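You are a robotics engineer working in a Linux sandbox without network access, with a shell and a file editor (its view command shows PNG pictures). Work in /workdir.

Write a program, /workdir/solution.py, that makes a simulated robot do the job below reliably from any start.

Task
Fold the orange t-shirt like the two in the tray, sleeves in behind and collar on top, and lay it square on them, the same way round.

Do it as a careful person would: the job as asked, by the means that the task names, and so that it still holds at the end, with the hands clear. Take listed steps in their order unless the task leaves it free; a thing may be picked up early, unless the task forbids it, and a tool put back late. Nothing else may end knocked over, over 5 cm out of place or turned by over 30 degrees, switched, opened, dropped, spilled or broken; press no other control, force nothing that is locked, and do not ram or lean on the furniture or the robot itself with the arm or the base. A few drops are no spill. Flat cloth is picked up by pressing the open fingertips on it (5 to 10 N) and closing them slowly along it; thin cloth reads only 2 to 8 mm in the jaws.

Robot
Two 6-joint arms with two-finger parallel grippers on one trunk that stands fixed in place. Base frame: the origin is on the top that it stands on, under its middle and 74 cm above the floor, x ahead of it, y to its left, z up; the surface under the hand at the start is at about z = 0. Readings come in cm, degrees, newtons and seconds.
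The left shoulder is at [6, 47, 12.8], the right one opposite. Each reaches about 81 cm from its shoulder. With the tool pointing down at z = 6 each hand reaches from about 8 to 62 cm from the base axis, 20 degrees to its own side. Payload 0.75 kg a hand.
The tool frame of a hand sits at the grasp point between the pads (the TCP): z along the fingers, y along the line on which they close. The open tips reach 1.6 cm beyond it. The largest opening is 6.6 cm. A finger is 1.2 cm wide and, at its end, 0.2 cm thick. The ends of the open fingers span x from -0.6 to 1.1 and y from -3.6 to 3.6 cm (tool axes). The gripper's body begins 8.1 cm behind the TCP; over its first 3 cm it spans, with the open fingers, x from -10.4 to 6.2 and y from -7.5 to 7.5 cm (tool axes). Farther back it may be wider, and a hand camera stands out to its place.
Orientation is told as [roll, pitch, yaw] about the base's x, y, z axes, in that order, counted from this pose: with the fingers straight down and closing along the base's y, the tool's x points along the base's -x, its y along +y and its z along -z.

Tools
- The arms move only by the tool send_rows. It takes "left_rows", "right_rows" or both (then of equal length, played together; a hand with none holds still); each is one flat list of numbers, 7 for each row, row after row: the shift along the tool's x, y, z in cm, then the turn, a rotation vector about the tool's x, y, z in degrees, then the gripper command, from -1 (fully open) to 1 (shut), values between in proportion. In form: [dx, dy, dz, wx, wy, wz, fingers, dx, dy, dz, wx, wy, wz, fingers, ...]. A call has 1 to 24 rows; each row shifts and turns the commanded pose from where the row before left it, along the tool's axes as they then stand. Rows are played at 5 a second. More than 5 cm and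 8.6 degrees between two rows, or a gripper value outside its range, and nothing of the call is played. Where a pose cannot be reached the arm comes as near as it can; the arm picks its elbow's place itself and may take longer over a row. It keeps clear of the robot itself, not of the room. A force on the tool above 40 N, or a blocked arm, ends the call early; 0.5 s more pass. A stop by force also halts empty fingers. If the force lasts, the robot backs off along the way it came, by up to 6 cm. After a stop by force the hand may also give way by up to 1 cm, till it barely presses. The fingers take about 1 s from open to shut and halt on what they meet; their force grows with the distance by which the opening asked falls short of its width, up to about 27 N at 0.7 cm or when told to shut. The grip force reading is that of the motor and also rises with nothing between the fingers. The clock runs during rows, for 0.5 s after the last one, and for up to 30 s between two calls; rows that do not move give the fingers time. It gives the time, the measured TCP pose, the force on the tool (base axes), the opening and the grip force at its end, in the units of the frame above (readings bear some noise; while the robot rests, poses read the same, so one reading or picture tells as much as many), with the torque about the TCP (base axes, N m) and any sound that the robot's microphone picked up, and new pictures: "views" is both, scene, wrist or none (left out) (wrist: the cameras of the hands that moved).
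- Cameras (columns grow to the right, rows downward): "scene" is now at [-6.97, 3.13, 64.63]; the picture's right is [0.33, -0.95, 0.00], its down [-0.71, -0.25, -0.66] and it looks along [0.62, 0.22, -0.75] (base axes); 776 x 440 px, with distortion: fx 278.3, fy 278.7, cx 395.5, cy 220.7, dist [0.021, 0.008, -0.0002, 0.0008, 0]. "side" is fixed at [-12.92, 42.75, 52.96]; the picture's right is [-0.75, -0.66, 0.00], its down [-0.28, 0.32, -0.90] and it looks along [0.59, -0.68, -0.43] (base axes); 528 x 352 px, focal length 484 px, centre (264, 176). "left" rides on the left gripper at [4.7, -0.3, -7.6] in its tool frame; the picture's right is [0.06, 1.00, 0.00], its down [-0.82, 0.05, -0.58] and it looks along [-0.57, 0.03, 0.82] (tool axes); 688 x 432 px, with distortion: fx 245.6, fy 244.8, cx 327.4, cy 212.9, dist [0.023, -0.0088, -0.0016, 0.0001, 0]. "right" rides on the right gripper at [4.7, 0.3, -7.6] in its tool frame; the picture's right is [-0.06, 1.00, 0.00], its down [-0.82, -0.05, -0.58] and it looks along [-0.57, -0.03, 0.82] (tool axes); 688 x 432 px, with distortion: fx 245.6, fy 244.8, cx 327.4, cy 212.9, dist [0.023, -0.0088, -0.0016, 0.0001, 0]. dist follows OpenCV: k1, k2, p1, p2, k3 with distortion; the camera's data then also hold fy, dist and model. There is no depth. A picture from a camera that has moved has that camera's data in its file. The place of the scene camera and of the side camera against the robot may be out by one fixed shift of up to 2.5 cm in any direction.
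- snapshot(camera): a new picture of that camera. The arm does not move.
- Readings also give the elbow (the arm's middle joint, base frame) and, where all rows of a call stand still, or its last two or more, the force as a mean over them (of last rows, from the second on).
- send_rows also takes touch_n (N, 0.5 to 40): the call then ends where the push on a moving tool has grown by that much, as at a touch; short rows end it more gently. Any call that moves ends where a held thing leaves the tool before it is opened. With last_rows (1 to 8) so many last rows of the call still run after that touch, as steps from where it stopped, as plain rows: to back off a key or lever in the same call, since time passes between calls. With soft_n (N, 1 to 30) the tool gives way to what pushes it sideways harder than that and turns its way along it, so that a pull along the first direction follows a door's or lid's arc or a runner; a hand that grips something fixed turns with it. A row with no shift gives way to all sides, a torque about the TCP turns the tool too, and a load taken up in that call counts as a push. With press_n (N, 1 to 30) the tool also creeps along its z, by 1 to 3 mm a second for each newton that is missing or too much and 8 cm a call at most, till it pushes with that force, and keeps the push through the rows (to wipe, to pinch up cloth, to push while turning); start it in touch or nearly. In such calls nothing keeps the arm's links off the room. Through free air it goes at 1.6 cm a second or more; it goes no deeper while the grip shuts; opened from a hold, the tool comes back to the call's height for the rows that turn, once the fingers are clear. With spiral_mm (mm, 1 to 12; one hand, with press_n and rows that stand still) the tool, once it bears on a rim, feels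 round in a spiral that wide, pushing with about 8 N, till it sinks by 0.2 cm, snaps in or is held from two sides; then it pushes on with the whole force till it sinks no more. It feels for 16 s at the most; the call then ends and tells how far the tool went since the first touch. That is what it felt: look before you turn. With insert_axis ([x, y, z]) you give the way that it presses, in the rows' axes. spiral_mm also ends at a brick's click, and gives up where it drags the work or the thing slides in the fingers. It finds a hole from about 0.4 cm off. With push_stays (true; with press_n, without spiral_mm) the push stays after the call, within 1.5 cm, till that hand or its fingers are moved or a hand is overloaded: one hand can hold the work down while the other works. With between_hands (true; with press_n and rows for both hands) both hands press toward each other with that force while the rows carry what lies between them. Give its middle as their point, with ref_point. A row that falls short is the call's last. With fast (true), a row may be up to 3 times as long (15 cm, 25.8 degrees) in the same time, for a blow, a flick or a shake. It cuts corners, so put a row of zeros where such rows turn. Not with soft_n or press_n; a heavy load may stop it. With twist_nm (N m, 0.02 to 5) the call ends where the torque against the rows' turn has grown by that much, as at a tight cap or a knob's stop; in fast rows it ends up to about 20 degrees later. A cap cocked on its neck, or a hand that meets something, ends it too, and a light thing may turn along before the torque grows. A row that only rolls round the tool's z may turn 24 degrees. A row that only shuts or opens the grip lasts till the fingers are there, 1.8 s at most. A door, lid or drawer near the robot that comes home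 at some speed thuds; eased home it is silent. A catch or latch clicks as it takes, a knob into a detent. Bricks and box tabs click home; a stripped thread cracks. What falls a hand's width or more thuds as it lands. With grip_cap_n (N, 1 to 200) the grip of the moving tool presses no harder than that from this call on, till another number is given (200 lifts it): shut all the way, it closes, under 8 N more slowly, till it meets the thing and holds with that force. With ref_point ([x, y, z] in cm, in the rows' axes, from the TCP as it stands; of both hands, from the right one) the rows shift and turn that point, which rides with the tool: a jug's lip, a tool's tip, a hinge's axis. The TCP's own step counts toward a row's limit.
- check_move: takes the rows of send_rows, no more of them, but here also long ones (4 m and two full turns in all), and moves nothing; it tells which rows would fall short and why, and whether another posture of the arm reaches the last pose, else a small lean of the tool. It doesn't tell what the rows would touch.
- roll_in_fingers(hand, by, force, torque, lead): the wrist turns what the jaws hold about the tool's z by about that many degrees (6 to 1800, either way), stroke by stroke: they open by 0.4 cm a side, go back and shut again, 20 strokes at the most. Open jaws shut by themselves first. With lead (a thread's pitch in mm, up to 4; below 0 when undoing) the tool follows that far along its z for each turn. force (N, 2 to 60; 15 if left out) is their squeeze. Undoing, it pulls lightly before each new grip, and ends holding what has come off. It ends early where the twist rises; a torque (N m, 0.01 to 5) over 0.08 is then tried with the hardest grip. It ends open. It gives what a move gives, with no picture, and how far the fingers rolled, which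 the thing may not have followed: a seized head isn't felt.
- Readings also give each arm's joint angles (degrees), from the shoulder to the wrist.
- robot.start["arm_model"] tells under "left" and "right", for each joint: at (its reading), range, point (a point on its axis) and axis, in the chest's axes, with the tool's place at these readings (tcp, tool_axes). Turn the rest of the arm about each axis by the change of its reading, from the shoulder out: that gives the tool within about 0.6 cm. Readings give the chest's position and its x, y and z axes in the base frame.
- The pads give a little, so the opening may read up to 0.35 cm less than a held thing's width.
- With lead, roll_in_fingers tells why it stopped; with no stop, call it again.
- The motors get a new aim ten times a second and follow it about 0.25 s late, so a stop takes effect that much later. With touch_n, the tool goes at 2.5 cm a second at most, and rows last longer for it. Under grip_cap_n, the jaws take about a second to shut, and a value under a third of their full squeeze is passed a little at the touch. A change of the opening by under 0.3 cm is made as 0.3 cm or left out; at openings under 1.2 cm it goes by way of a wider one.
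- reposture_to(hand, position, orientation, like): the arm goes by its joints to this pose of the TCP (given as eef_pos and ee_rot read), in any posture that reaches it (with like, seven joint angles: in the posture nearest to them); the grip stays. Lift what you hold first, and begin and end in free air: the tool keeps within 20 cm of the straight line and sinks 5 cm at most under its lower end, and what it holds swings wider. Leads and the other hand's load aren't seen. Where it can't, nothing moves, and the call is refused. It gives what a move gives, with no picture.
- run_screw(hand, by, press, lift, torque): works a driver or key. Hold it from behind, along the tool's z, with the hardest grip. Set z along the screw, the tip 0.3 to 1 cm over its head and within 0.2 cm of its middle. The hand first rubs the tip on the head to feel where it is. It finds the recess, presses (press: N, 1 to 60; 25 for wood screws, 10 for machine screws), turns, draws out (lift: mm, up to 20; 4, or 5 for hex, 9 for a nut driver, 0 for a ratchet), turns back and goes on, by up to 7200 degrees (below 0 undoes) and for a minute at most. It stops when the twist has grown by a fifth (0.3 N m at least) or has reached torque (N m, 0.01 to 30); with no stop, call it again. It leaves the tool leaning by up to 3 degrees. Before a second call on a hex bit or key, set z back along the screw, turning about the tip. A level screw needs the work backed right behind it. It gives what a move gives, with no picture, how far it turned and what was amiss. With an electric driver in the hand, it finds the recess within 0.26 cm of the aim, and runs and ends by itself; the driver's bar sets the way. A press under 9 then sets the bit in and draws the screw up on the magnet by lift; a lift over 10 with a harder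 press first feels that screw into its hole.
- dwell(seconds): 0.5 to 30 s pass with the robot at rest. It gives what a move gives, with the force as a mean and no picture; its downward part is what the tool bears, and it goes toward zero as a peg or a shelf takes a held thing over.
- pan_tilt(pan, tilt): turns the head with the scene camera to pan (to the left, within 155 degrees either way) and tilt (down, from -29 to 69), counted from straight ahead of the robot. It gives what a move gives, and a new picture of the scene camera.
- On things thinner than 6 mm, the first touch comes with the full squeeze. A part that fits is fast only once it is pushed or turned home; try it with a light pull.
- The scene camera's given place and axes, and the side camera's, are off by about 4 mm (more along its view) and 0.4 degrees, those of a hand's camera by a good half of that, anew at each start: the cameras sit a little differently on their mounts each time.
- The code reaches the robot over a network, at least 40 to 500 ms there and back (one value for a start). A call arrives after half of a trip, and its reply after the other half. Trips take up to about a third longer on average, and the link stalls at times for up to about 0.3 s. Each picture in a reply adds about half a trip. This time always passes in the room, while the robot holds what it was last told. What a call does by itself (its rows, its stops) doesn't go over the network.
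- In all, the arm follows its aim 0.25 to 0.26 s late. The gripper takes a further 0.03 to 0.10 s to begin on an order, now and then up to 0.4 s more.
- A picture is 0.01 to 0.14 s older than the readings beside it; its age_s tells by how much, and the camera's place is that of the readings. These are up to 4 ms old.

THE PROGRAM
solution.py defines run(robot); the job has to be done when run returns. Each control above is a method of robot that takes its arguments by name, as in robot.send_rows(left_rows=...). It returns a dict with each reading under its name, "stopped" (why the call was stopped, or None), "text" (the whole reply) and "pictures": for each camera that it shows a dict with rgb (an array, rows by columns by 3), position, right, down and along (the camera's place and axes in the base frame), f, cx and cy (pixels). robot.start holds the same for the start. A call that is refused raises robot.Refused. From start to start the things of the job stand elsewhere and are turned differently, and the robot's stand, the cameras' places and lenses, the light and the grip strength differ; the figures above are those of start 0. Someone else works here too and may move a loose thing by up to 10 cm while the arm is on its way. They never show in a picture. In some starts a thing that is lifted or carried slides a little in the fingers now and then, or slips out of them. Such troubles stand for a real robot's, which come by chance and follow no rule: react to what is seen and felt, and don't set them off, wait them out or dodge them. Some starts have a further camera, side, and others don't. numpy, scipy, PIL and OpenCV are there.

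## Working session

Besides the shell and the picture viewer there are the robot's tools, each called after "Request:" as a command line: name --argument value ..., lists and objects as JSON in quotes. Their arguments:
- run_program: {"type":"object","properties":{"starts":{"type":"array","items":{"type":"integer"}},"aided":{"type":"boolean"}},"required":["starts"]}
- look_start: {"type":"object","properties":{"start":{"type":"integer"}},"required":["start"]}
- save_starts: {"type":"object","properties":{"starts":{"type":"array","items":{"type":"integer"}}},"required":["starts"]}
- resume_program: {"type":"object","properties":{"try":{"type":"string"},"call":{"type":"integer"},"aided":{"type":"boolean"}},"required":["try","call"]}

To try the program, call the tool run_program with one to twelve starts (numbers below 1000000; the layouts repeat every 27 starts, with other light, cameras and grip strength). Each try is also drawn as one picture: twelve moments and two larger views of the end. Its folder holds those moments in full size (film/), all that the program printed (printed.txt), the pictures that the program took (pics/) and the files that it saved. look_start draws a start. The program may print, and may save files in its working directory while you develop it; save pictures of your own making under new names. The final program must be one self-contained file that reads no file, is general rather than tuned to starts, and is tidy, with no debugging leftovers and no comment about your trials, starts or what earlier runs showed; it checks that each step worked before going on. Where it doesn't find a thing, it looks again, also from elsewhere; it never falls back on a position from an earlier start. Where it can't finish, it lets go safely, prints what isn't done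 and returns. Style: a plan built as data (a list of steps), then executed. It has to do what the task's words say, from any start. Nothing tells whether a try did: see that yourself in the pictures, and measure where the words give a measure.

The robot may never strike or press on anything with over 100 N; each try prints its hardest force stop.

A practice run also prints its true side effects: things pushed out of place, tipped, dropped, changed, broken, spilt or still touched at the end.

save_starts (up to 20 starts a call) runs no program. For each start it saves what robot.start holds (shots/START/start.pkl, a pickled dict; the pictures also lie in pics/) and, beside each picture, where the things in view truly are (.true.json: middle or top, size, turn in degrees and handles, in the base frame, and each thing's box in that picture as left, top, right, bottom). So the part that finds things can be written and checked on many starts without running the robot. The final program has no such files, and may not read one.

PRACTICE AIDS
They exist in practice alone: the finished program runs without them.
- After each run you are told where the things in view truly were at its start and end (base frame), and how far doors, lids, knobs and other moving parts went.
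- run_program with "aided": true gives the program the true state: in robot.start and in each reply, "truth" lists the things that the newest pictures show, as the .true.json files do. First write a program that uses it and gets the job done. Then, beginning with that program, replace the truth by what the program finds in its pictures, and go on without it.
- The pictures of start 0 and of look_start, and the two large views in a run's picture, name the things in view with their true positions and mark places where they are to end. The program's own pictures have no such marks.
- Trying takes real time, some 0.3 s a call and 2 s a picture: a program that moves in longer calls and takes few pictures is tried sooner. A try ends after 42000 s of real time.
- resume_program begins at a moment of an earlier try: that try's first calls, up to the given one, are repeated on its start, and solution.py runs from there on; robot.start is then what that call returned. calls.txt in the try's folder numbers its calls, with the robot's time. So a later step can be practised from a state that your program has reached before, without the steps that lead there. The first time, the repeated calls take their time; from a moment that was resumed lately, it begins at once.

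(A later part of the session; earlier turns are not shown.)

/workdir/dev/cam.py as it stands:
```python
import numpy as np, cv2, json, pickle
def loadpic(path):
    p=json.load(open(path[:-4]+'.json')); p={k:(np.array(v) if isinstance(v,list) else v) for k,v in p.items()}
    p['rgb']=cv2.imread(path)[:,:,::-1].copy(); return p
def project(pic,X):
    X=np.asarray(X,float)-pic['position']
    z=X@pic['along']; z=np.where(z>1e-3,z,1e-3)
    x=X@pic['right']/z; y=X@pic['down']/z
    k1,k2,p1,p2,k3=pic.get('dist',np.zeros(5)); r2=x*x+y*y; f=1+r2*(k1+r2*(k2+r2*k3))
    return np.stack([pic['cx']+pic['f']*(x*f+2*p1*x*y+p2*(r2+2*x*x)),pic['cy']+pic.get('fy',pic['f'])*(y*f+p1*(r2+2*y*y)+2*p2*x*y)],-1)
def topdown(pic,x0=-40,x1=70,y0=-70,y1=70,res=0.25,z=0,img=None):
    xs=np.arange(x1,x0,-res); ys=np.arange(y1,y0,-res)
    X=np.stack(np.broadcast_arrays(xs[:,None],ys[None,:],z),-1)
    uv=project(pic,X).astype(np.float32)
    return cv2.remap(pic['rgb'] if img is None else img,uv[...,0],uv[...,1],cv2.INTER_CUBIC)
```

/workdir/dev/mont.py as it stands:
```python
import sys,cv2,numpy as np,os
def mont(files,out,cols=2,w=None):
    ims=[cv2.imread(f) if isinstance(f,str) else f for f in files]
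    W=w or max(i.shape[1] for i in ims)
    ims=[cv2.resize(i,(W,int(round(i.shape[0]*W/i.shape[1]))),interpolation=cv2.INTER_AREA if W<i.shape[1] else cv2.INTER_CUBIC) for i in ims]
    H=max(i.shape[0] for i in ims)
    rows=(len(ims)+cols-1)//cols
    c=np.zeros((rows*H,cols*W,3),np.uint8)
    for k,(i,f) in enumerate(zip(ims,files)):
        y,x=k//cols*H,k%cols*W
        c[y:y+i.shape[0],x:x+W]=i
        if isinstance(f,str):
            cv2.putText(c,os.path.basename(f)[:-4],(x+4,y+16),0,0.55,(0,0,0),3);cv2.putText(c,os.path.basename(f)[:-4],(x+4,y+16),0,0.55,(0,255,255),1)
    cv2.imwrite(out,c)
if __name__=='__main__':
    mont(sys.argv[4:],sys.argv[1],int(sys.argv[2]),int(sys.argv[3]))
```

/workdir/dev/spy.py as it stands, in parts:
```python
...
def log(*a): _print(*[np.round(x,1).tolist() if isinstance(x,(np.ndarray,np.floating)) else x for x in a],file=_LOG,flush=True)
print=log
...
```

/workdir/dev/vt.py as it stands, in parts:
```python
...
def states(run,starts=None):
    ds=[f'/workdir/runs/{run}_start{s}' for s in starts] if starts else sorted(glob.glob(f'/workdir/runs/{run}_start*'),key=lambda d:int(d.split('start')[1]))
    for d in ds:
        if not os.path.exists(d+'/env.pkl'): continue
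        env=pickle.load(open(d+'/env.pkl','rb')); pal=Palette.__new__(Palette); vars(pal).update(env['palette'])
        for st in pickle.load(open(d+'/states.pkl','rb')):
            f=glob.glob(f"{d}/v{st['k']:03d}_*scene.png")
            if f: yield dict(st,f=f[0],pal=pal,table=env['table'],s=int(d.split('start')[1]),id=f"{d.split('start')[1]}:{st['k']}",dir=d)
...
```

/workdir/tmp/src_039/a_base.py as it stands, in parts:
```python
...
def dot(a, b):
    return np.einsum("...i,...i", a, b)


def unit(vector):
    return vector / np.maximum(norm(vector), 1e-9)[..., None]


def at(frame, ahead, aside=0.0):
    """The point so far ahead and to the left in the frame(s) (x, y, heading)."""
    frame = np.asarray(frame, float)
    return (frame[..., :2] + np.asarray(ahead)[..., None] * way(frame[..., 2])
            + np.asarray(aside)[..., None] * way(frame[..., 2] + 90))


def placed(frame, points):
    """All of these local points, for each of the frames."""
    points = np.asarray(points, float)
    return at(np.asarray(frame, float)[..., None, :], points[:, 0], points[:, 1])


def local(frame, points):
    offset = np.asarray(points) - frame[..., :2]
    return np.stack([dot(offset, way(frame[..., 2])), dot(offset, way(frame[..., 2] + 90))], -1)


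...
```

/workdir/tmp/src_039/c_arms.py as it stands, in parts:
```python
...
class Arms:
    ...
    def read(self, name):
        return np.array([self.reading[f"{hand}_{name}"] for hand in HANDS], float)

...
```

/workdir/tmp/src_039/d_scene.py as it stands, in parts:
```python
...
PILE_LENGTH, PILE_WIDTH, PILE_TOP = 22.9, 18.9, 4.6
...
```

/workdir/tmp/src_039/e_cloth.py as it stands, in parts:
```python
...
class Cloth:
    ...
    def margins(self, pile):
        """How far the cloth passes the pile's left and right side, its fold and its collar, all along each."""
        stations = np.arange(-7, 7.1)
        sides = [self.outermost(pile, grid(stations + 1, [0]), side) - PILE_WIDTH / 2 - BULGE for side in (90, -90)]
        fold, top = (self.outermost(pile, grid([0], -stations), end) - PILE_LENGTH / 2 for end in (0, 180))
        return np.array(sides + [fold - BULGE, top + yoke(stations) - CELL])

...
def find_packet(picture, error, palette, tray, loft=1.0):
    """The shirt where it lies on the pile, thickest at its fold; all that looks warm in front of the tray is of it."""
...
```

View /workdir/tmp/m.png

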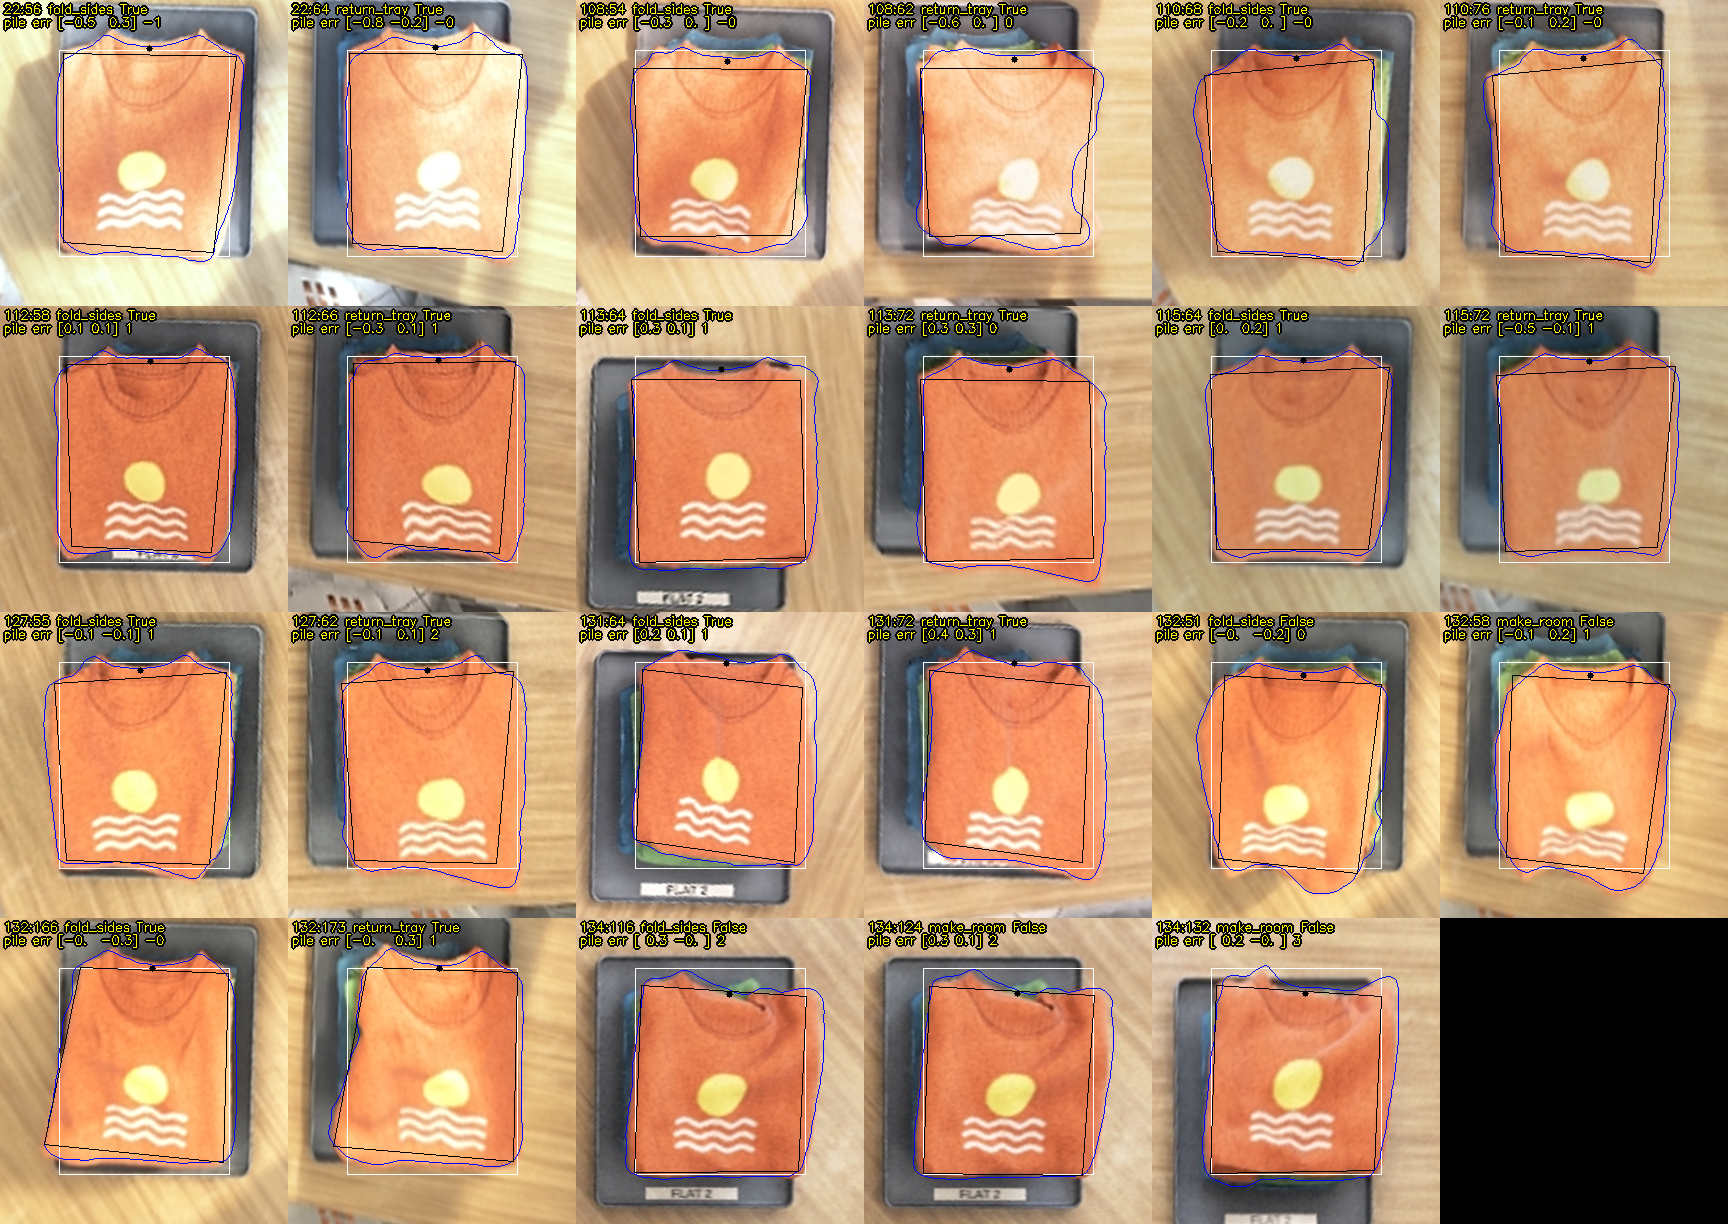

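```bash
cd /workdir && grep -h "^LAY" runs/042_start{132,131,110,134}/log.txt; cat > dev/hfit.py <<'EOF'
# fits the height model of find_packet to the true corners
exec(open('/workdir/dev/vt.py').read())
np.set_printoptions(precision=2,suppress=True,sign=' ',floatmode='fixed',linewidth=200)
D={'held':[],'fin':[]}
for run in sys.argv[1:]:
  seen={}
  for st in states(run):
    if st['act']!='fold_sides' or not st.get('on_pile'): continue
    M=[l.split() for l in open(st['dir']+'/log.txt') if l.startswith('M fin')]; i=seen[st['dir']]=seen.get(st['dir'],-1)+1
    collar,side=int(M[i][2]),int(M[i][3]); far=int(side!=collar)
    rec={k:r for k,t,r in pickle.load(open(st['dir']+'/rec.pkl','rb'))}
    fs=[x for x in sorted(glob.glob(st['dir']+'/v*lay_square*scene.png')) if st['k0']<int(os.path.basename(x)[1:4])<=st['k']]
    for f in fs+[st['f']]:
        pic=loadpic(f); k=int(os.path.basename(f)[1:4]); t=dict(st['truth']); t.update({x['name']:x for x in rec[k]['truth']})
        o,g=t['orange t-shirt'],t['folded green t-shirt']; P=np.r_[g['centre'][:2],g['yaw']-90]; T=np.r_[at(P,0.7,-0.5),P[2]-1.5]
        if 'corners' not in o: continue
        c=local(P,np.array(o['corners'])[:,:2]); q=np.array([c[(c@d).argmax()] for d in ((-1,1),(1,1),(-1,-1),(1,-1))])
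        kind='fin' if f==st['f'] else 'held'; loft=1 if kind=='fin' else 1.8
        cl=find_packet(pic,st['error'],st['pal'],T,loft); m=cl.margins(P); md=np.median
        pts=np.array([(-3.5,md(m[0,:6])+9.95),(5.5,md(m[0,-6:])+9.95),(-3.5,-md(m[1,:6])-9.95),(5.5,-md(m[1,-6:])-9.95),(md(m[2,:5])+11.95,5),(md(m[2,-5:])+11.95,-5),(-md(m[3,7*far:][:8] if kind=='held' else m[3])-10.5,0)])
        W=placed(P,pts); z=PILE_TOP+loft*(1+0.07*local(T,W)[:,0].clip(-11,11)); cam=np.array(pic['position'])+st['error'][:3]
        true=np.array([q[0,1],q[1,1],-q[2,1],-q[3,1],q[1,0],q[3,0],-local(P,o['neck'][:2])[0]])
        use=np.ones(7,bool) if kind=='fin' else np.array([far==0]*2+[far==1]*2+[0,0,1],bool)
        D[kind].append((pts,z,np.r_[local(P,cam[:2]),cam[2]],true,use,st['id']))
N=np.array([(0,1),(0,1),(0,-1),(0,-1),(1,0),(1,0),(-1,0)]); G=[0,1,0,1,2,2,3]
for kind,d in D.items():
    def res(x):
        R=[]
        for pts,z,cam,true,use,_ in d:
            zz=PILE_TOP+x[0]+x[1]*pts[:,0]+x[2]*pts@unit(-cam[:2])
            p=cam[:2]+(pts-cam[:2])*((cam[2]-zz)/(cam[2]-z))[:,None]
            R.append(np.where(use,dot(p,N)-true-x[3:][G],np.nan))
        return np.array(R)
    loft=1 if kind=='fin' else 1.8
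    for free in (0,1):
        full=lambda y:y if free else np.r_[loft,0.07*loft,0,y[3:]]
        x=full(least_squares(lambda y:np.nan_to_num(res(full(y))).ravel(),np.r_[loft,0.07*loft,np.zeros(5)],loss='soft_l1',f_scale=0.7).x)
        print(kind,len(d),x,'sd',np.nanstd(res(x),0))
EOF
python3 dev/hfit.py 034 038 042; python3 dev/story.py 042 134 138 --ppc 2.3 --cols 10 --box=-14,62,-42,40
```

```text
LAY -1 -1 [0.0, 0.0, 0.0] [-0.2, -0.3, 0.5]
LAY 1 -1 [0.0, 0.0, 0.0] [-0.4, -1.2, 3.2]
LAY 1 -1 [0.4, 5.6, -1.9] [-0.3, -0.8, -0.1]
LAY 1 -1 [0.7, 9.0, -1.9] [-0.0, 0.6, -1.3]
LAY 1 -1 [0.7, 6.2, -1.1] [0.0, 0.7, -0.9]
LAY 1 1 [0.0, 0.0, 0.0] [-0.6, -0.6, -0.4]
LAY 1 1 [0.7, 2.5, 0.3] [1.0, -0.1, 0.2]
LAY 1 1 [-0.4, 3.1, 0.1] [0.3, -0.2, -0.6]
LAY -1 -1 [0.0, 0.0, 0.0] [-0.1, -1.1, 0.1]
LAY -1 -1 [0.1, 4.8, -0.1] [-0.9, -0.1, -0.0]
LAY -1 -1 [1.1, 5.3, -0.1] [1.1, -0.1, -0.1]
LAY -1 -1 [-0.1, 5.8, 0.0] [-0.9, 0.2, -0.1]
LAY -1 1 [0.0, 0.0, 0.0] [-2.1, 0.7, 1.5]
LAY -1 1 [2.3, -3.0, -0.9] [-0.1, 0.4, -0.3]
held 94 [ 1.80  0.13  0.00  0.74  1.49  0.00  0.33] sd [ 0.64  0.97  1.59  1.62   nan   nan  0.55]
held 94 [ 1.26  0.03  0.01  0.72  1.61  0.00  0.40] sd [ 0.67  0.96  1.58  1.44   nan   nan  0.54]
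fin 37 [ 1.00  0.07  0.00  0.87  1.34  0.98  0.41] sd [ 0.66  0.71  0.88  0.84  0.65  0.73  0.32]
fin 37 [ 1.16  0.06 -0.03  0.93  1.44  1.09  0.56] sd [ 0.66  0.72  0.86  0.85  0.65  0.72  0.32]
36
numpy/lib/_nanfunctions_impl.py:2015: RuntimeWarning: Degrees of freedom <= 0 for slice.
  var = nanvar(a, axis=axis, dtype=dtype, out=out, ddof=ddof,
```

View /workdir/tmp/m.png

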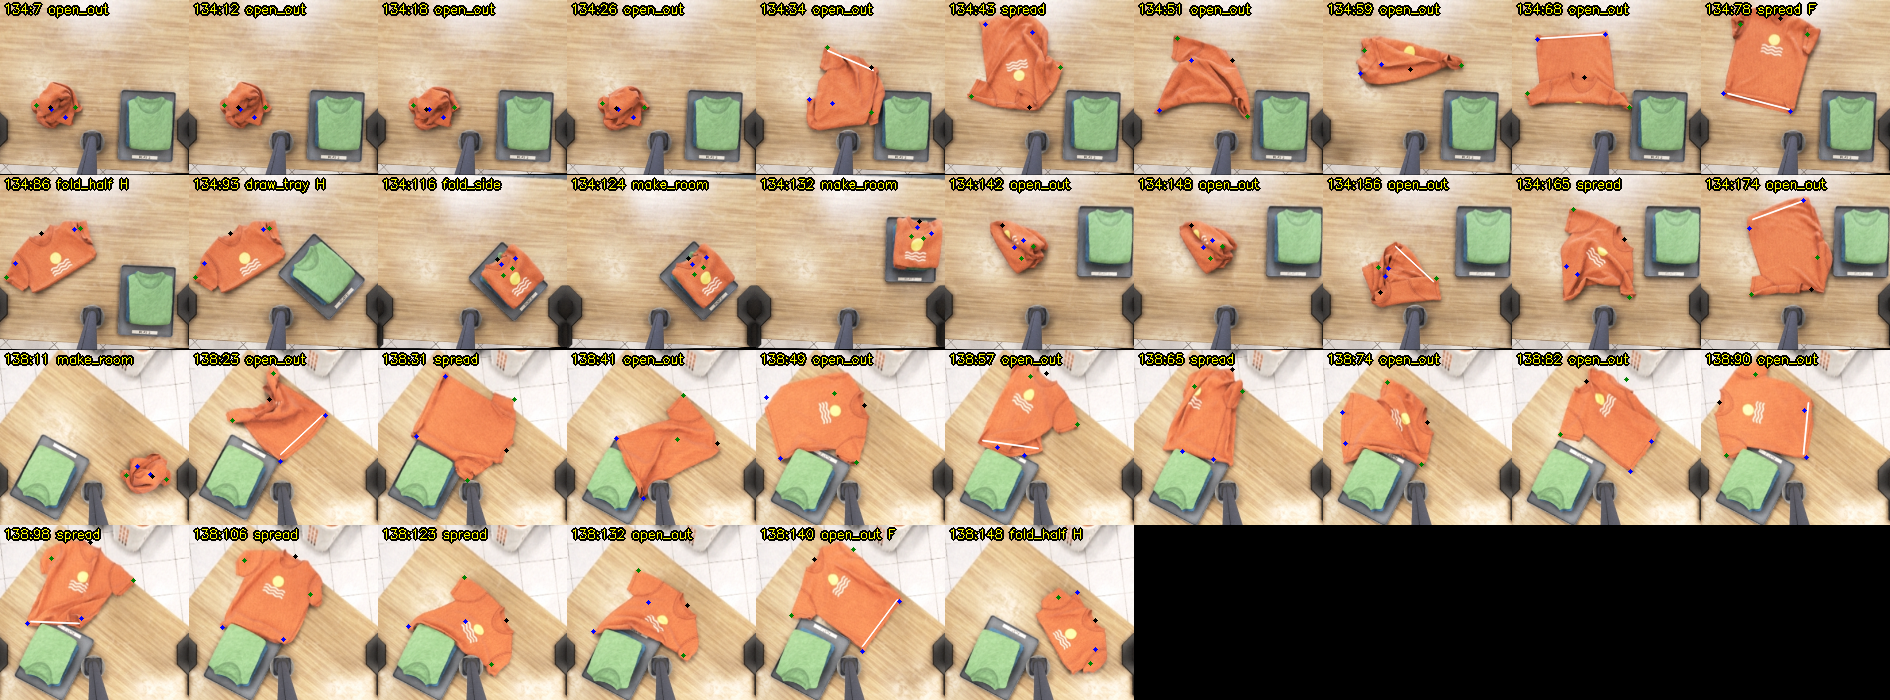

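```bash
cd /workdir; wc -l src/*.py; cat src/a_base.py src/b_view.py src/c_arms.py
```

```text
   91 src/a_base.py
  138 src/b_view.py
  230 src/c_arms.py
   88 src/d_scene.py
  208 src/e_cloth.py
  207 src/f_paths.py
  421 src/g_job.py
 1383 total
"""Fold the orange t-shirt and lay it on the folded shirts in the tray.

Lengths are in cm and angles in degrees, in the robot's base frame. A shirt's own
frame has its origin between the collar's peaks, v down toward the hem and u across.
"""
from collections import namedtuple
from itertools import combinations

import cv2
import numpy as np
from scipy import ndimage
from scipy.optimize import least_squares, minimize
from scipy.spatial.transform import Rotation


class Setback(Exception):
    """A step did not work out; the state has to be looked at anew."""


# ---------------------------------------------------------------- plane geometry

def way(angle):
    """The unit vector(s) with this heading."""
    return np.stack([np.cos(np.radians(angle)), np.sin(np.radians(angle))], -1)


def heading(vector):
    vector = np.asarray(vector)
    return np.degrees(np.arctan2(vector[..., 1], vector[..., 0]))


def wrap(angle, about=0):
    return (angle - about + 180) % 360 - 180 + about


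def norm(vector):
    return np.sqrt(dot(vector, vector))


def dot(a, b):
    return np.einsum("...i,...i", a, b)


def unit(vector):
    return vector / np.maximum(norm(vector), 1e-9)[..., None]


def at(frame, ahead, aside=0.0):
    """The point so far ahead and to the left in the frame(s) (x, y, heading)."""
    frame = np.asarray(frame, float)
    return (frame[..., :2] + np.asarray(ahead)[..., None] * way(frame[..., 2])
            + np.asarray(aside)[..., None] * way(frame[..., 2] + 90))


def placed(frame, points):
    """All of these local points, for each of the frames."""
    points = np.asarray(points, float)
    return at(np.asarray(frame, float)[..., None, :], points[:, 0], points[:, 1])


def local(frame, points):
    offset = np.asarray(points) - frame[..., :2]
    return np.stack([dot(offset, way(frame[..., 2])), dot(offset, way(frame[..., 2] + 90))], -1)


def grid(*axes):
    """Every combination of the values on these axes, one to a row."""
    return np.stack(np.meshgrid(*axes, indexing="ij"), -1).reshape(-1, len(axes)).astype(float)


def border(polygon, spacing, closed=True):
    """Points along a counter-clockwise polygon, and the outward normals there."""
    polygon = np.asarray(polygon, float)
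    points, normals = [], []
    for a, b in zip(polygon if closed else polygon[:-1], np.roll(polygon, -1, 0)):
        count = int(np.ceil(norm(b - a) / spacing))
        points += list(np.linspace(a, b, count, endpoint=False))
        normals += [way(heading(b - a) - 90)] * count
    return np.array(points), np.array(normals)


def covering(polygon, spacing):
    """Points all over a polygon that is nearly convex."""
    middle = np.mean(polygon, 0)
    return np.vstack([border(middle + share * (polygon - middle), spacing)[0] for share in (1, 0.65, 0.25)])


def box(back, front, half_width):
    return [(back, -half_width), (front, -half_width), (front, half_width), (back, half_width)]


# ---------------------------------------------------------------- pictures

CELL = 0.25
MAP_ORIGIN = np.array([-25.0, -72.0])
MAP = np.stack(np.meshgrid(np.arange(400), np.arange(576), indexing="ij"), -1) * CELL + MAP_ORIGIN


def project(picture, points, error):
    """Where points show in a picture whose camera is off its given place by this error (shift, turn)."""
    rays = np.asarray(points, float) - picture["position"] - error[:3]
    rays = rays @ Rotation.from_rotvec(error[3:], degrees=True).as_matrix()
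    depth = np.maximum(rays @ np.asarray(picture["along"]), 1e-3)
    x, y = rays @ np.asarray(picture["right"]) / depth, rays @ np.asarray(picture["down"]) / depth
    k1, k2, p1, p2, k3 = picture.get("dist", np.zeros(5))
    r2 = x * x + y * y
    radial = 1 + r2 * (k1 + r2 * (k2 + r2 * k3))
    column = x * radial + 2 * p1 * x * y + p2 * (r2 + 2 * x * x)
    row = y * radial + p1 * (r2 + 2 * y * y) + 2 * p2 * x * y
    return np.stack([picture["cx"] + picture["f"] * column,
                     picture["cy"] + picture.get("fy", picture["f"]) * row], -1)


def from_above(picture, error, height):
    """The picture redrawn on the map, true to scale for what lies at this height."""
    pixels = project(picture, np.dstack([MAP, np.full(MAP.shape[:2], height)]), error).astype(np.float32)
    return cv2.remap(np.asarray(picture["rgb"], np.float32), pixels[..., 0], pixels[..., 1], cv2.INTER_LINEAR)


def sample(field, points):
    cells = np.moveaxis((np.asarray(points) - MAP_ORIGIN) / CELL, -1, 0)
    values = ndimage.map_coordinates(np.asarray(field, np.float32), cells.reshape(2, -1), order=1)
    return values.reshape(cells.shape[1:])


def blur(field, sigma):
    return cv2.GaussianBlur(np.asarray(field, np.float32), (0, 0), sigma / CELL)


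def morph(mask, operation, radius):
    size = 2 * int(round(radius / CELL)) + 1
    disc = cv2.getStructuringElement(cv2.MORPH_ELLIPSE, (size, size))
    return cv2.morphologyEx(mask.astype(np.uint8), operation, disc) > 0


def depth_in(mask):
    """How far each cell lies inside the mask; below zero outside of it."""
    inside, outside = (cv2.distanceTransform(m.astype(np.uint8), cv2.DIST_L2, 5) for m in (mask, ~mask))
    return (np.minimum(inside, 999) - np.minimum(outside, 999)) * CELL


def area(mask):
    return mask.sum() * CELL ** 2


def largest(mask, within=True):
    """The connected part of the mask that has most cells within the other mask."""
    labels, count = ndimage.label(mask)
    sizes = np.bincount(labels[mask & within], minlength=count + 1)
    return mask & (labels == sizes.argmax())


def hull(mask):
    filled = np.zeros(mask.shape, np.uint8)
    if mask.any():
        cv2.fillConvexPoly(filled, cv2.convexHull(cv2.findNonZero(mask.astype(np.uint8))), 1)
    return filled > 0


def channels(image):
    return np.moveaxis(blur(image, 0.2), -1, 0)


def warm_mask(image):
    red, green, blue = channels(image)
    return (red > 45) & (red - blue > 0.13 * red) & (green > 0.85 * blue) & (green < 1.04 * red)


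def green_mask(image):
    """What is greener than the wooden top is anywhere, in any light, and the glare that it encloses."""
    red, green, blue = channels(image)
    wood = warm_mask(image) & (norm(MAP - (20, -8)) < 25)
    limit = np.percentile(np.r_[green[wood] / red[wood], 0.9], 98)
    tinted = (green > 0.54 * (red + blue)) & (green > np.maximum(1.03 * blue, 50))
    rims = morph(tinted & (green > max(limit + 0.015, 1) * red), cv2.MORPH_DILATE, 1.5)
    glare = morph(ndimage.binary_fill_holes(rims), cv2.MORPH_ERODE, 1.5) & (green > np.maximum(1.06 * blue, 200))
    return morph(morph(glare, cv2.MORPH_OPEN, 1) | (tinted & (green > (limit + 0.05) * red)), cv2.MORPH_OPEN, 0.5)


class Palette:
    """Tells orange cloth from the wooden top in the light of this room.

    Strong light pales the cloth to the colour of the wood, but for a given level of
    green it stays the redder of the two, so the wood's red is learnt level by level.
    """

    def __init__(self, image):
        red, green, _ = channels(image)
        warm = warm_mask(image) & (norm(MAP - (15, 0)) < 55)
        vivid = np.median(green[warm] / red[warm]) - 0.2
        cloth = hull(largest(morph(warm & (green < vivid * red), cv2.MORPH_CLOSE, 2)))
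        wood = warm & ~morph(cloth, cv2.MORPH_DILATE, 2.5)
        bins = (green[wood] // 4).astype(int)
        levels = np.flatnonzero(np.bincount(bins, minlength=1) > 60)
        levels = levels[levels > 22]
        self.greens = np.r_[0, levels * 4 + 2, 256]
        self.reds = np.r_[0, [np.percentile(red[wood][bins == level], 45) for level in levels], 256]

    def orange_mask(self, image):
        red, green, blue = channels(image)
        wood_red = np.interp(green, self.greens, self.reds)
        excess, brightest = red - wood_red, min(np.percentile(red, 99.8) + 10, 255)
        redness = excess / np.maximum(np.minimum(0.54 * wood_red, 0.8 * (brightest - wood_red)), 6)
        tinted = warm_mask(image) & ((red > 1.25 * blue) | (excess > 7))
        orange = morph(tinted & (redness > 0.5), cv2.MORPH_OPEN, 0.3)
        sure = morph(orange & ((redness > 0.9) | (excess > 14)), cv2.MORPH_OPEN, 0.75)
        orange &= morph(sure, cv2.MORPH_DILATE, 1.5)
        return orange | morph(orange, cv2.MORPH_CLOSE, 5) & (red > 249)


def refine(score, guess):
    """The frame near the guess with the highest score, and that score."""
    simplex = guess + np.vstack([np.zeros(3), np.diag([0.5, 0.5, 3.0])])
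    best = minimize(lambda frame: -score(frame), guess, method="Nelder-Mead",
                    options={"initial_simplex": simplex, "xatol": 0.03, "fatol": 1e-3})
    return best.x, -best.fun


def fit_outline(field, polygon, guesses):
    """The frame in which the polygon best borders a region of high values, and how well it does."""
    points, normals = border(polygon, 0.8)

    def contrast(frames, distance=0.6):
        inner, outer = (sample(field, placed(frames, points + side * distance * normals)) for side in (-1, 1))
        return (inner - outer).mean(-1)

    return refine(contrast, guesses[np.argmax(contrast(guesses) + contrast(guesses, 1.2))])


# ---------------------------------------------------------------- arms
# A hand's key is (x, y, z, yaw, lean, tilt, give in yaw, in lean, in tilt): where its
# fingertips are, how it should stand, and how readily each angle yields to the arm's limits.
# The jaws close across the yaw; lean points the fingers along the yaw, tilt to its left.

HANDS = ("left", "right")
BOTH = np.array([True, True])
SHOULDERS = np.array([[6, 47, 12.8], [6, -47, 12.8]])
UPPER_ARM, FOREARM, WRIST_TO_TIP, TCP_TO_TIP, WIDEST = 30.6, 30.0, 21.6, 1.6, 6.6
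HAND_BALLS = np.array([[0, 0, -2.5, 2.0], [0, 0, -6.5, 2.8], [0, 5.3, -10, 2.8], [0, -5.3, -10, 2.8],
                       [-8.7, 0, -13, 3.6], [2.5, 0, -11, 4.0], [0, 0, -16, 4.2], [0, 0, -21.6, 4.5]])
FREE, LOOSE, STEADY, CLOSE, LEVEL = (90, 35, 35), (25, 35, 35), (15, 25, 20), (8, 20, 12), (8, 20, 1.5)
PARKED = np.array([[26, 39, 33, -40, 0, 0, *FREE], [26, -39, 33, 40, 0, 0, *FREE]], float)


def key(xy, z, yaw, lean=0, tilt=0, give=STEADY):
    xy = np.asarray(xy, float)
    return np.stack(np.broadcast_arrays(xy[..., 0], xy[..., 1], z, yaw, lean, tilt, *give), -1)


def alone(hand, hand_key):
    """Keys of both hands, the other one parked."""
    keys = np.stack([hand_key, hand_key], -2)
    keys[..., 1 - hand, :] = PARKED[1 - hand]
    return keys


def at_work(keys):
    """Which hands are not parked."""
    return norm((keys - PARKED)[..., :3]) > 4


def abreast(frame, ahead, z, span, lean=10, tilt=0, give=STEADY):
    """Keys of both hands on either side of the frame's axis; tilt points the fingers ahead."""
    yaw = np.asarray(frame)[..., 2]
    return np.stack([key(at(frame, ahead, side * np.asarray(span) / 2), z, yaw - side * 90, lean, side * tilt, give)
                     for side in (1, -1)], -2)


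def tool_axes(angles):
    cy, cl, ct = np.moveaxis(np.cos(np.radians(angles)), -1, 0)
    sy, sl, st = np.moveaxis(np.sin(np.radians(angles)), -1, 0)
    columns = ((-cl, sl * st, -sl * ct), (0 * cl, ct, st), (sl, cl * st, -cl * ct))
    return [np.stack([cy * a - sy * b, sy * a + cy * b, c], -1) for a, b, c in columns]


def strain(tips, angles):
    """By how much each hand oversteps each of its limits (about cm; below zero where it does not)."""
    x, y, z = tool_axes(angles)
    wrist = tips - WRIST_TO_TIP * z - SHOULDERS
    stretch, radius, bearing = norm(wrist), norm(wrist[..., :2]), heading(wrist)
    cosine = (UPPER_ARM ** 2 + stretch ** 2 - FOREARM ** 2) / (2 * UPPER_ARM * stretch)
    rise = np.arctan2(wrist[..., 2], radius) + np.arccos(np.clip(cosine, -1, 0.97))
    elbow = UPPER_ARM * np.concatenate([np.cos(rise)[..., None] * way(bearing), np.sin(rise)[..., None]], -1)
    forearm = unit(wrist - elbow)
    bend = np.degrees(np.arccos(np.clip(dot(forearm, z), -1, 1)))
    roll = wrap(np.degrees(np.arctan2(-dot(forearm, y), -dot(forearm, x))), angles[..., 0] - bearing)
    hinge = dot(np.cross(forearm, z)[..., :2], way(bearing + 90))

    balls = tips[..., None, :] + HAND_BALLS[:, :3] @ np.stack([x, y, z], -2)
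    arm = (wrist + SHOULDERS)[..., None, :] - np.array([[7.0], [14.0]]) * forearm[..., None, :]
    balls, radii = np.concatenate([balls, arm], -2), np.r_[HAND_BALLS[:, 3], 4.5, 4.5]
    post = np.interp(balls[..., 2], (12, 22, 54, 62), (6.8, 4.8, 4.8, 8))
    column = np.interp(balls[..., 2], (12, 16, 24, 32), (9.2, 8, 7.5, 3))
    left, right = balls[..., 0, :, :], balls[..., 1, :, :]
    apart = dot(left, left)[..., :, None] + dot(right, right)[..., None, :] - 2 * left @ np.swapaxes(right, -1, -2)
    meeting = (radii[:, None] + radii - np.sqrt(np.abs(apart))).max((-1, -2))
    return np.stack([stretch - 58, 15 - radius, (13 - np.degrees(rise)) / 3,
                     (bend - 119) / 3, (16 - bend) / 3, -20 * (hinge + 0.2), (np.abs(roll) - 162) / 3,
                     (radii + post - norm(balls[..., :2])).max(-1),
                     (radii + column - norm(balls[..., :2] - SHOULDERS[:, None, :2]))[..., :-2].max(-1),
                     (radii + np.minimum(tips[..., 2:], 6) - balls[..., 2])[..., 2:].max(-1),
                     np.stack([meeting, meeting], -1)], -1)


def postures(keys, rounds=9, guess=None):
    """The feasible angles nearest to those of the keys, their cost, and the strain that is left."""
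    tips, wanted, give = keys[..., :3], keys[..., 3:6], keys[..., 6:]

    def residuals(angles):
        both = np.concatenate([(angles - wanted) / give, 4 * np.maximum(strain(tips, angles), 0)], -1)
        return both.reshape(*both.shape[:-2], -1)

    angles = np.array(wanted if guess is None else guess)
    now = residuals(angles)
    trust = np.full(now.shape[:-1], 25.0)
    for _ in range(rounds):
        slopes = np.stack([(residuals(angles + nudge) - now) * 20 for nudge in np.eye(6).reshape(6, 2, 3) / 20], -2)
        step = -np.linalg.solve(slopes @ np.swapaxes(slopes, -1, -2), slopes @ now[..., None])[..., 0]
        length = np.minimum(norm(step), trust)
        trial = angles + (unit(step) * length[..., None]).reshape(angles.shape)
        then = residuals(trial)
        better = dot(then, then) < dot(now, now)
        angles[better], now[better] = trial[better], then[better]
        trust = np.where(better, np.minimum(1.5 * trust, 25), 0.35 * length)
    return angles, dot(now, now), strain(tips, angles).max((-1, -2))


def effort(*path, between=1):
    """How awkward each of several paths is for the arms; infinite where it cannot be followed."""
    path = np.broadcast_arrays(*path)
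    shares = np.arange(between + 1) / (between + 1)
    keys = [a + (b - a) * share for a, b in zip(path, path[1:]) for share in shares] + [path[-1]]
    keys = np.stack(keys)
    angles, cost, left_over = postures(keys)
    midway = strain((keys[1:] + keys[:-1])[..., :3] / 2, (angles[1:] + angles[:-1]) / 2).max((0, -1, -2), initial=0)
    return np.where((left_over.max(0) < 0.7) & (midway < 2), cost.sum(0) / (between + 1), np.inf)


def cheapest(options, bias, cost, batch=120):
    """The least bias + cost and the option that has it, trying those of low bias first."""
    order = np.argsort(bias)
    least, best = np.inf, options[order[0]]
    for start in range(0, min(len(order), 8 * batch), batch):
        some = order[start:start + batch]
        if bias[some[0]] > least or (np.isfinite(least) and start >= 2 * batch):
            break
        total = bias[some] + cost(options[some])
        if total.min() < least:
            least, best = total.min(), options[some[total.argmin()]]
    return least, best


class Arms:
    """Moves both hands along keys and keeps track of what they were last told."""

    def __init__(self, robot):
        self.robot = robot
        self.reading = robot.start
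        self.opening = self.read("gripper_width")
        self.keys = PARKED.copy()
        self.angles, self.trim = self.keys[:, 3:6].copy(), np.zeros((2, 3))
        self.adopt_reading(BOTH)

    def read(self, name):
        return np.array([self.reading[f"{hand}_{name}"] for hand in HANDS], float)

    def rotations(self):
        return Rotation.from_euler("xyz", self.read("ee_rot"), degrees=True).as_matrix() * (-1, 1, -1)

    def tips(self):
        return self.read("eef_pos") + TCP_TO_TIP * self.rotations()[..., 2]

    def holding(self):
        return (self.opening == 0) & (self.read("gripper_width") > 0.11)

    def adopt_reading(self, hands):
        """Takes these hands to have been told to go where they are."""
        yaw, tilt, lean = Rotation.from_matrix(self.rotations() * (-1, 1, -1)).as_euler("ZXY", degrees=True).T
        self.angles[hands] = np.stack([wrap(yaw, self.angles[:, 0]), -lean, tilt], -1)[hands]
        self.keys[hands] = np.hstack([self.tips(), self.angles, [STEADY, STEADY]])[hands]
        self.trim[hands] = 0

    def park(self, view):
        self.move(PARKED, view=view)
        self.adopt_reading(norm(self.tips() - PARKED[:, :3]) > 1.3)

    def back_off(self):
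        """Brings the hands forward without turning them, if one is aloft close by the robot's body."""
        aloft = at_work(self.keys) & (self.keys[:, 2] > 7)
        if (aloft & (self.keys[:, 0] < 18)).any():
            step = np.outer(aloft, np.eye(9)[0])
            self.move(*(self.keys + 1.4 * count * step for count in range(1, 7)))

    def lag(self):
        """What has to be added to the keys for the soft arms to arrive at them."""
        return np.clip(self.trim + self.keys[:, :3] - self.tips(), -2.5, 2.5)

    def move(self, *path, opening=None, trim=0.0, pace=4.6, pause=0, view=False):
        """Follows the keys, at so many cm a row, with the jaws set to the opening."""
        if opening is not None:
            self.opening = np.broadcast_to(opening, 2).astype(float)
        trim = np.broadcast_to(trim, (2, 3))
        poses = [np.hstack([self.keys[:, :3] + self.trim, self.angles])]
        for goal in path or [self.keys]:
            poses += self.leg(poses[-1], goal, trim, pace)
            self.keys, self.trim, self.angles = goal.copy(), trim.copy(), poses[-1][:, 3:]
        places, rotations = self.tool_poses(np.array(poses + poses[-1:] * pause))
        shifts = np.einsum("nhij,nhi->nhj", rotations[:-1], np.diff(places, axis=0))
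        grips = np.broadcast_to(1 - 2 * self.opening / WIDEST, shifts.shape[:2]).clip(-1, 1)
        rows = np.dstack([shifts, self.turns(rotations), grips])
        parts, strained = np.array_split(rows, -(-len(rows) // 24)), ~BOTH
        for part in parts:
            orders = {f"{hand}_rows": part[:, i].ravel().tolist() for i, hand in enumerate(HANDS)}
            if view and part is parts[-1]:
                orders["views"] = "scene"
            self.reading = self.robot.send_rows(**orders)
            if self.reading["stopped"]:
                self.adopt_reading(BOTH)
                raise Setback(self.reading["stopped"])
            strained |= [f"{hand} hand out of reach" in self.reading["text"] for hand in HANDS]
        missed = norm(self.tips() - self.keys[:, :3]) > 3.5
        self.adopt_reading(strained)
        if (strained & missed).any():
            raise Setback("a hand fell short of its place")

    def leg(self, pose, goal, trim, pace):
        """Poses from this one to the goal, each within one row's limits of the one before."""
        change = goal - self.keys
        if not change[:, 3:].any() and norm(change[:, :3]).max() < 1.5:
            fine = np.array([pose, np.hstack([goal[:, :3] + trim, pose[:, 3:]])])
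        else:
            ends, costs, _ = postures(np.array([goal, goal]), 16, guess=[pose[:, 3:], goal[:, 3:6]])
            end = ends[np.argmin(costs + (0, 3))]
            count = int(max(norm(change[:, :3]).max() / 3, np.abs(end - pose[:, 3:]).max() / 8)) + 2
            keys = np.linspace(self.keys, goal, count)
            keys[..., 3:6] = np.linspace(pose[:, 3:], end, count)
            angles = postures(keys, rounds=14)[0]
            angles[0] = pose[:, 3:]
            angles[1:-1] = (angles[:-2] + 2 * angles[1:-1] + angles[2:]) / 4
            fine = np.dstack([keys[..., :3] + np.linspace(self.trim, trim, count), angles])
        fine = ndimage.zoom(fine, (6 - 5 / len(fine), 1, 1), order=1, mode="nearest")
        places, rotations = self.tool_poses(fine)
        rows = np.maximum(norm(np.diff(places, axis=0)) / pace, norm(self.turns(rotations)) / 8.2).max(-1)
        done = np.r_[0, np.cumsum(rows + 1e-6)]
        marks = np.linspace(0, done[-1], int(np.ceil(done[-1])) + 1)[1:]
        values = [np.interp(marks, done, value) for value in fine.reshape(len(fine), -1).T]
        return list(np.transpose(values).reshape(-1, 2, 6))

    @staticmethod
    def tool_poses(poses):
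        rotations = np.stack(tool_axes(poses[..., 3:]), -1)
        return poses[..., :3] - TCP_TO_TIP * rotations[..., 2], rotations

    @staticmethod
    def turns(rotations):
        steps = np.swapaxes(rotations[:-1], -1, -2) @ rotations[1:]
        return Rotation.from_matrix(steps.reshape(-1, 3, 3)).as_rotvec(degrees=True).reshape(-1, 2, 3)
```

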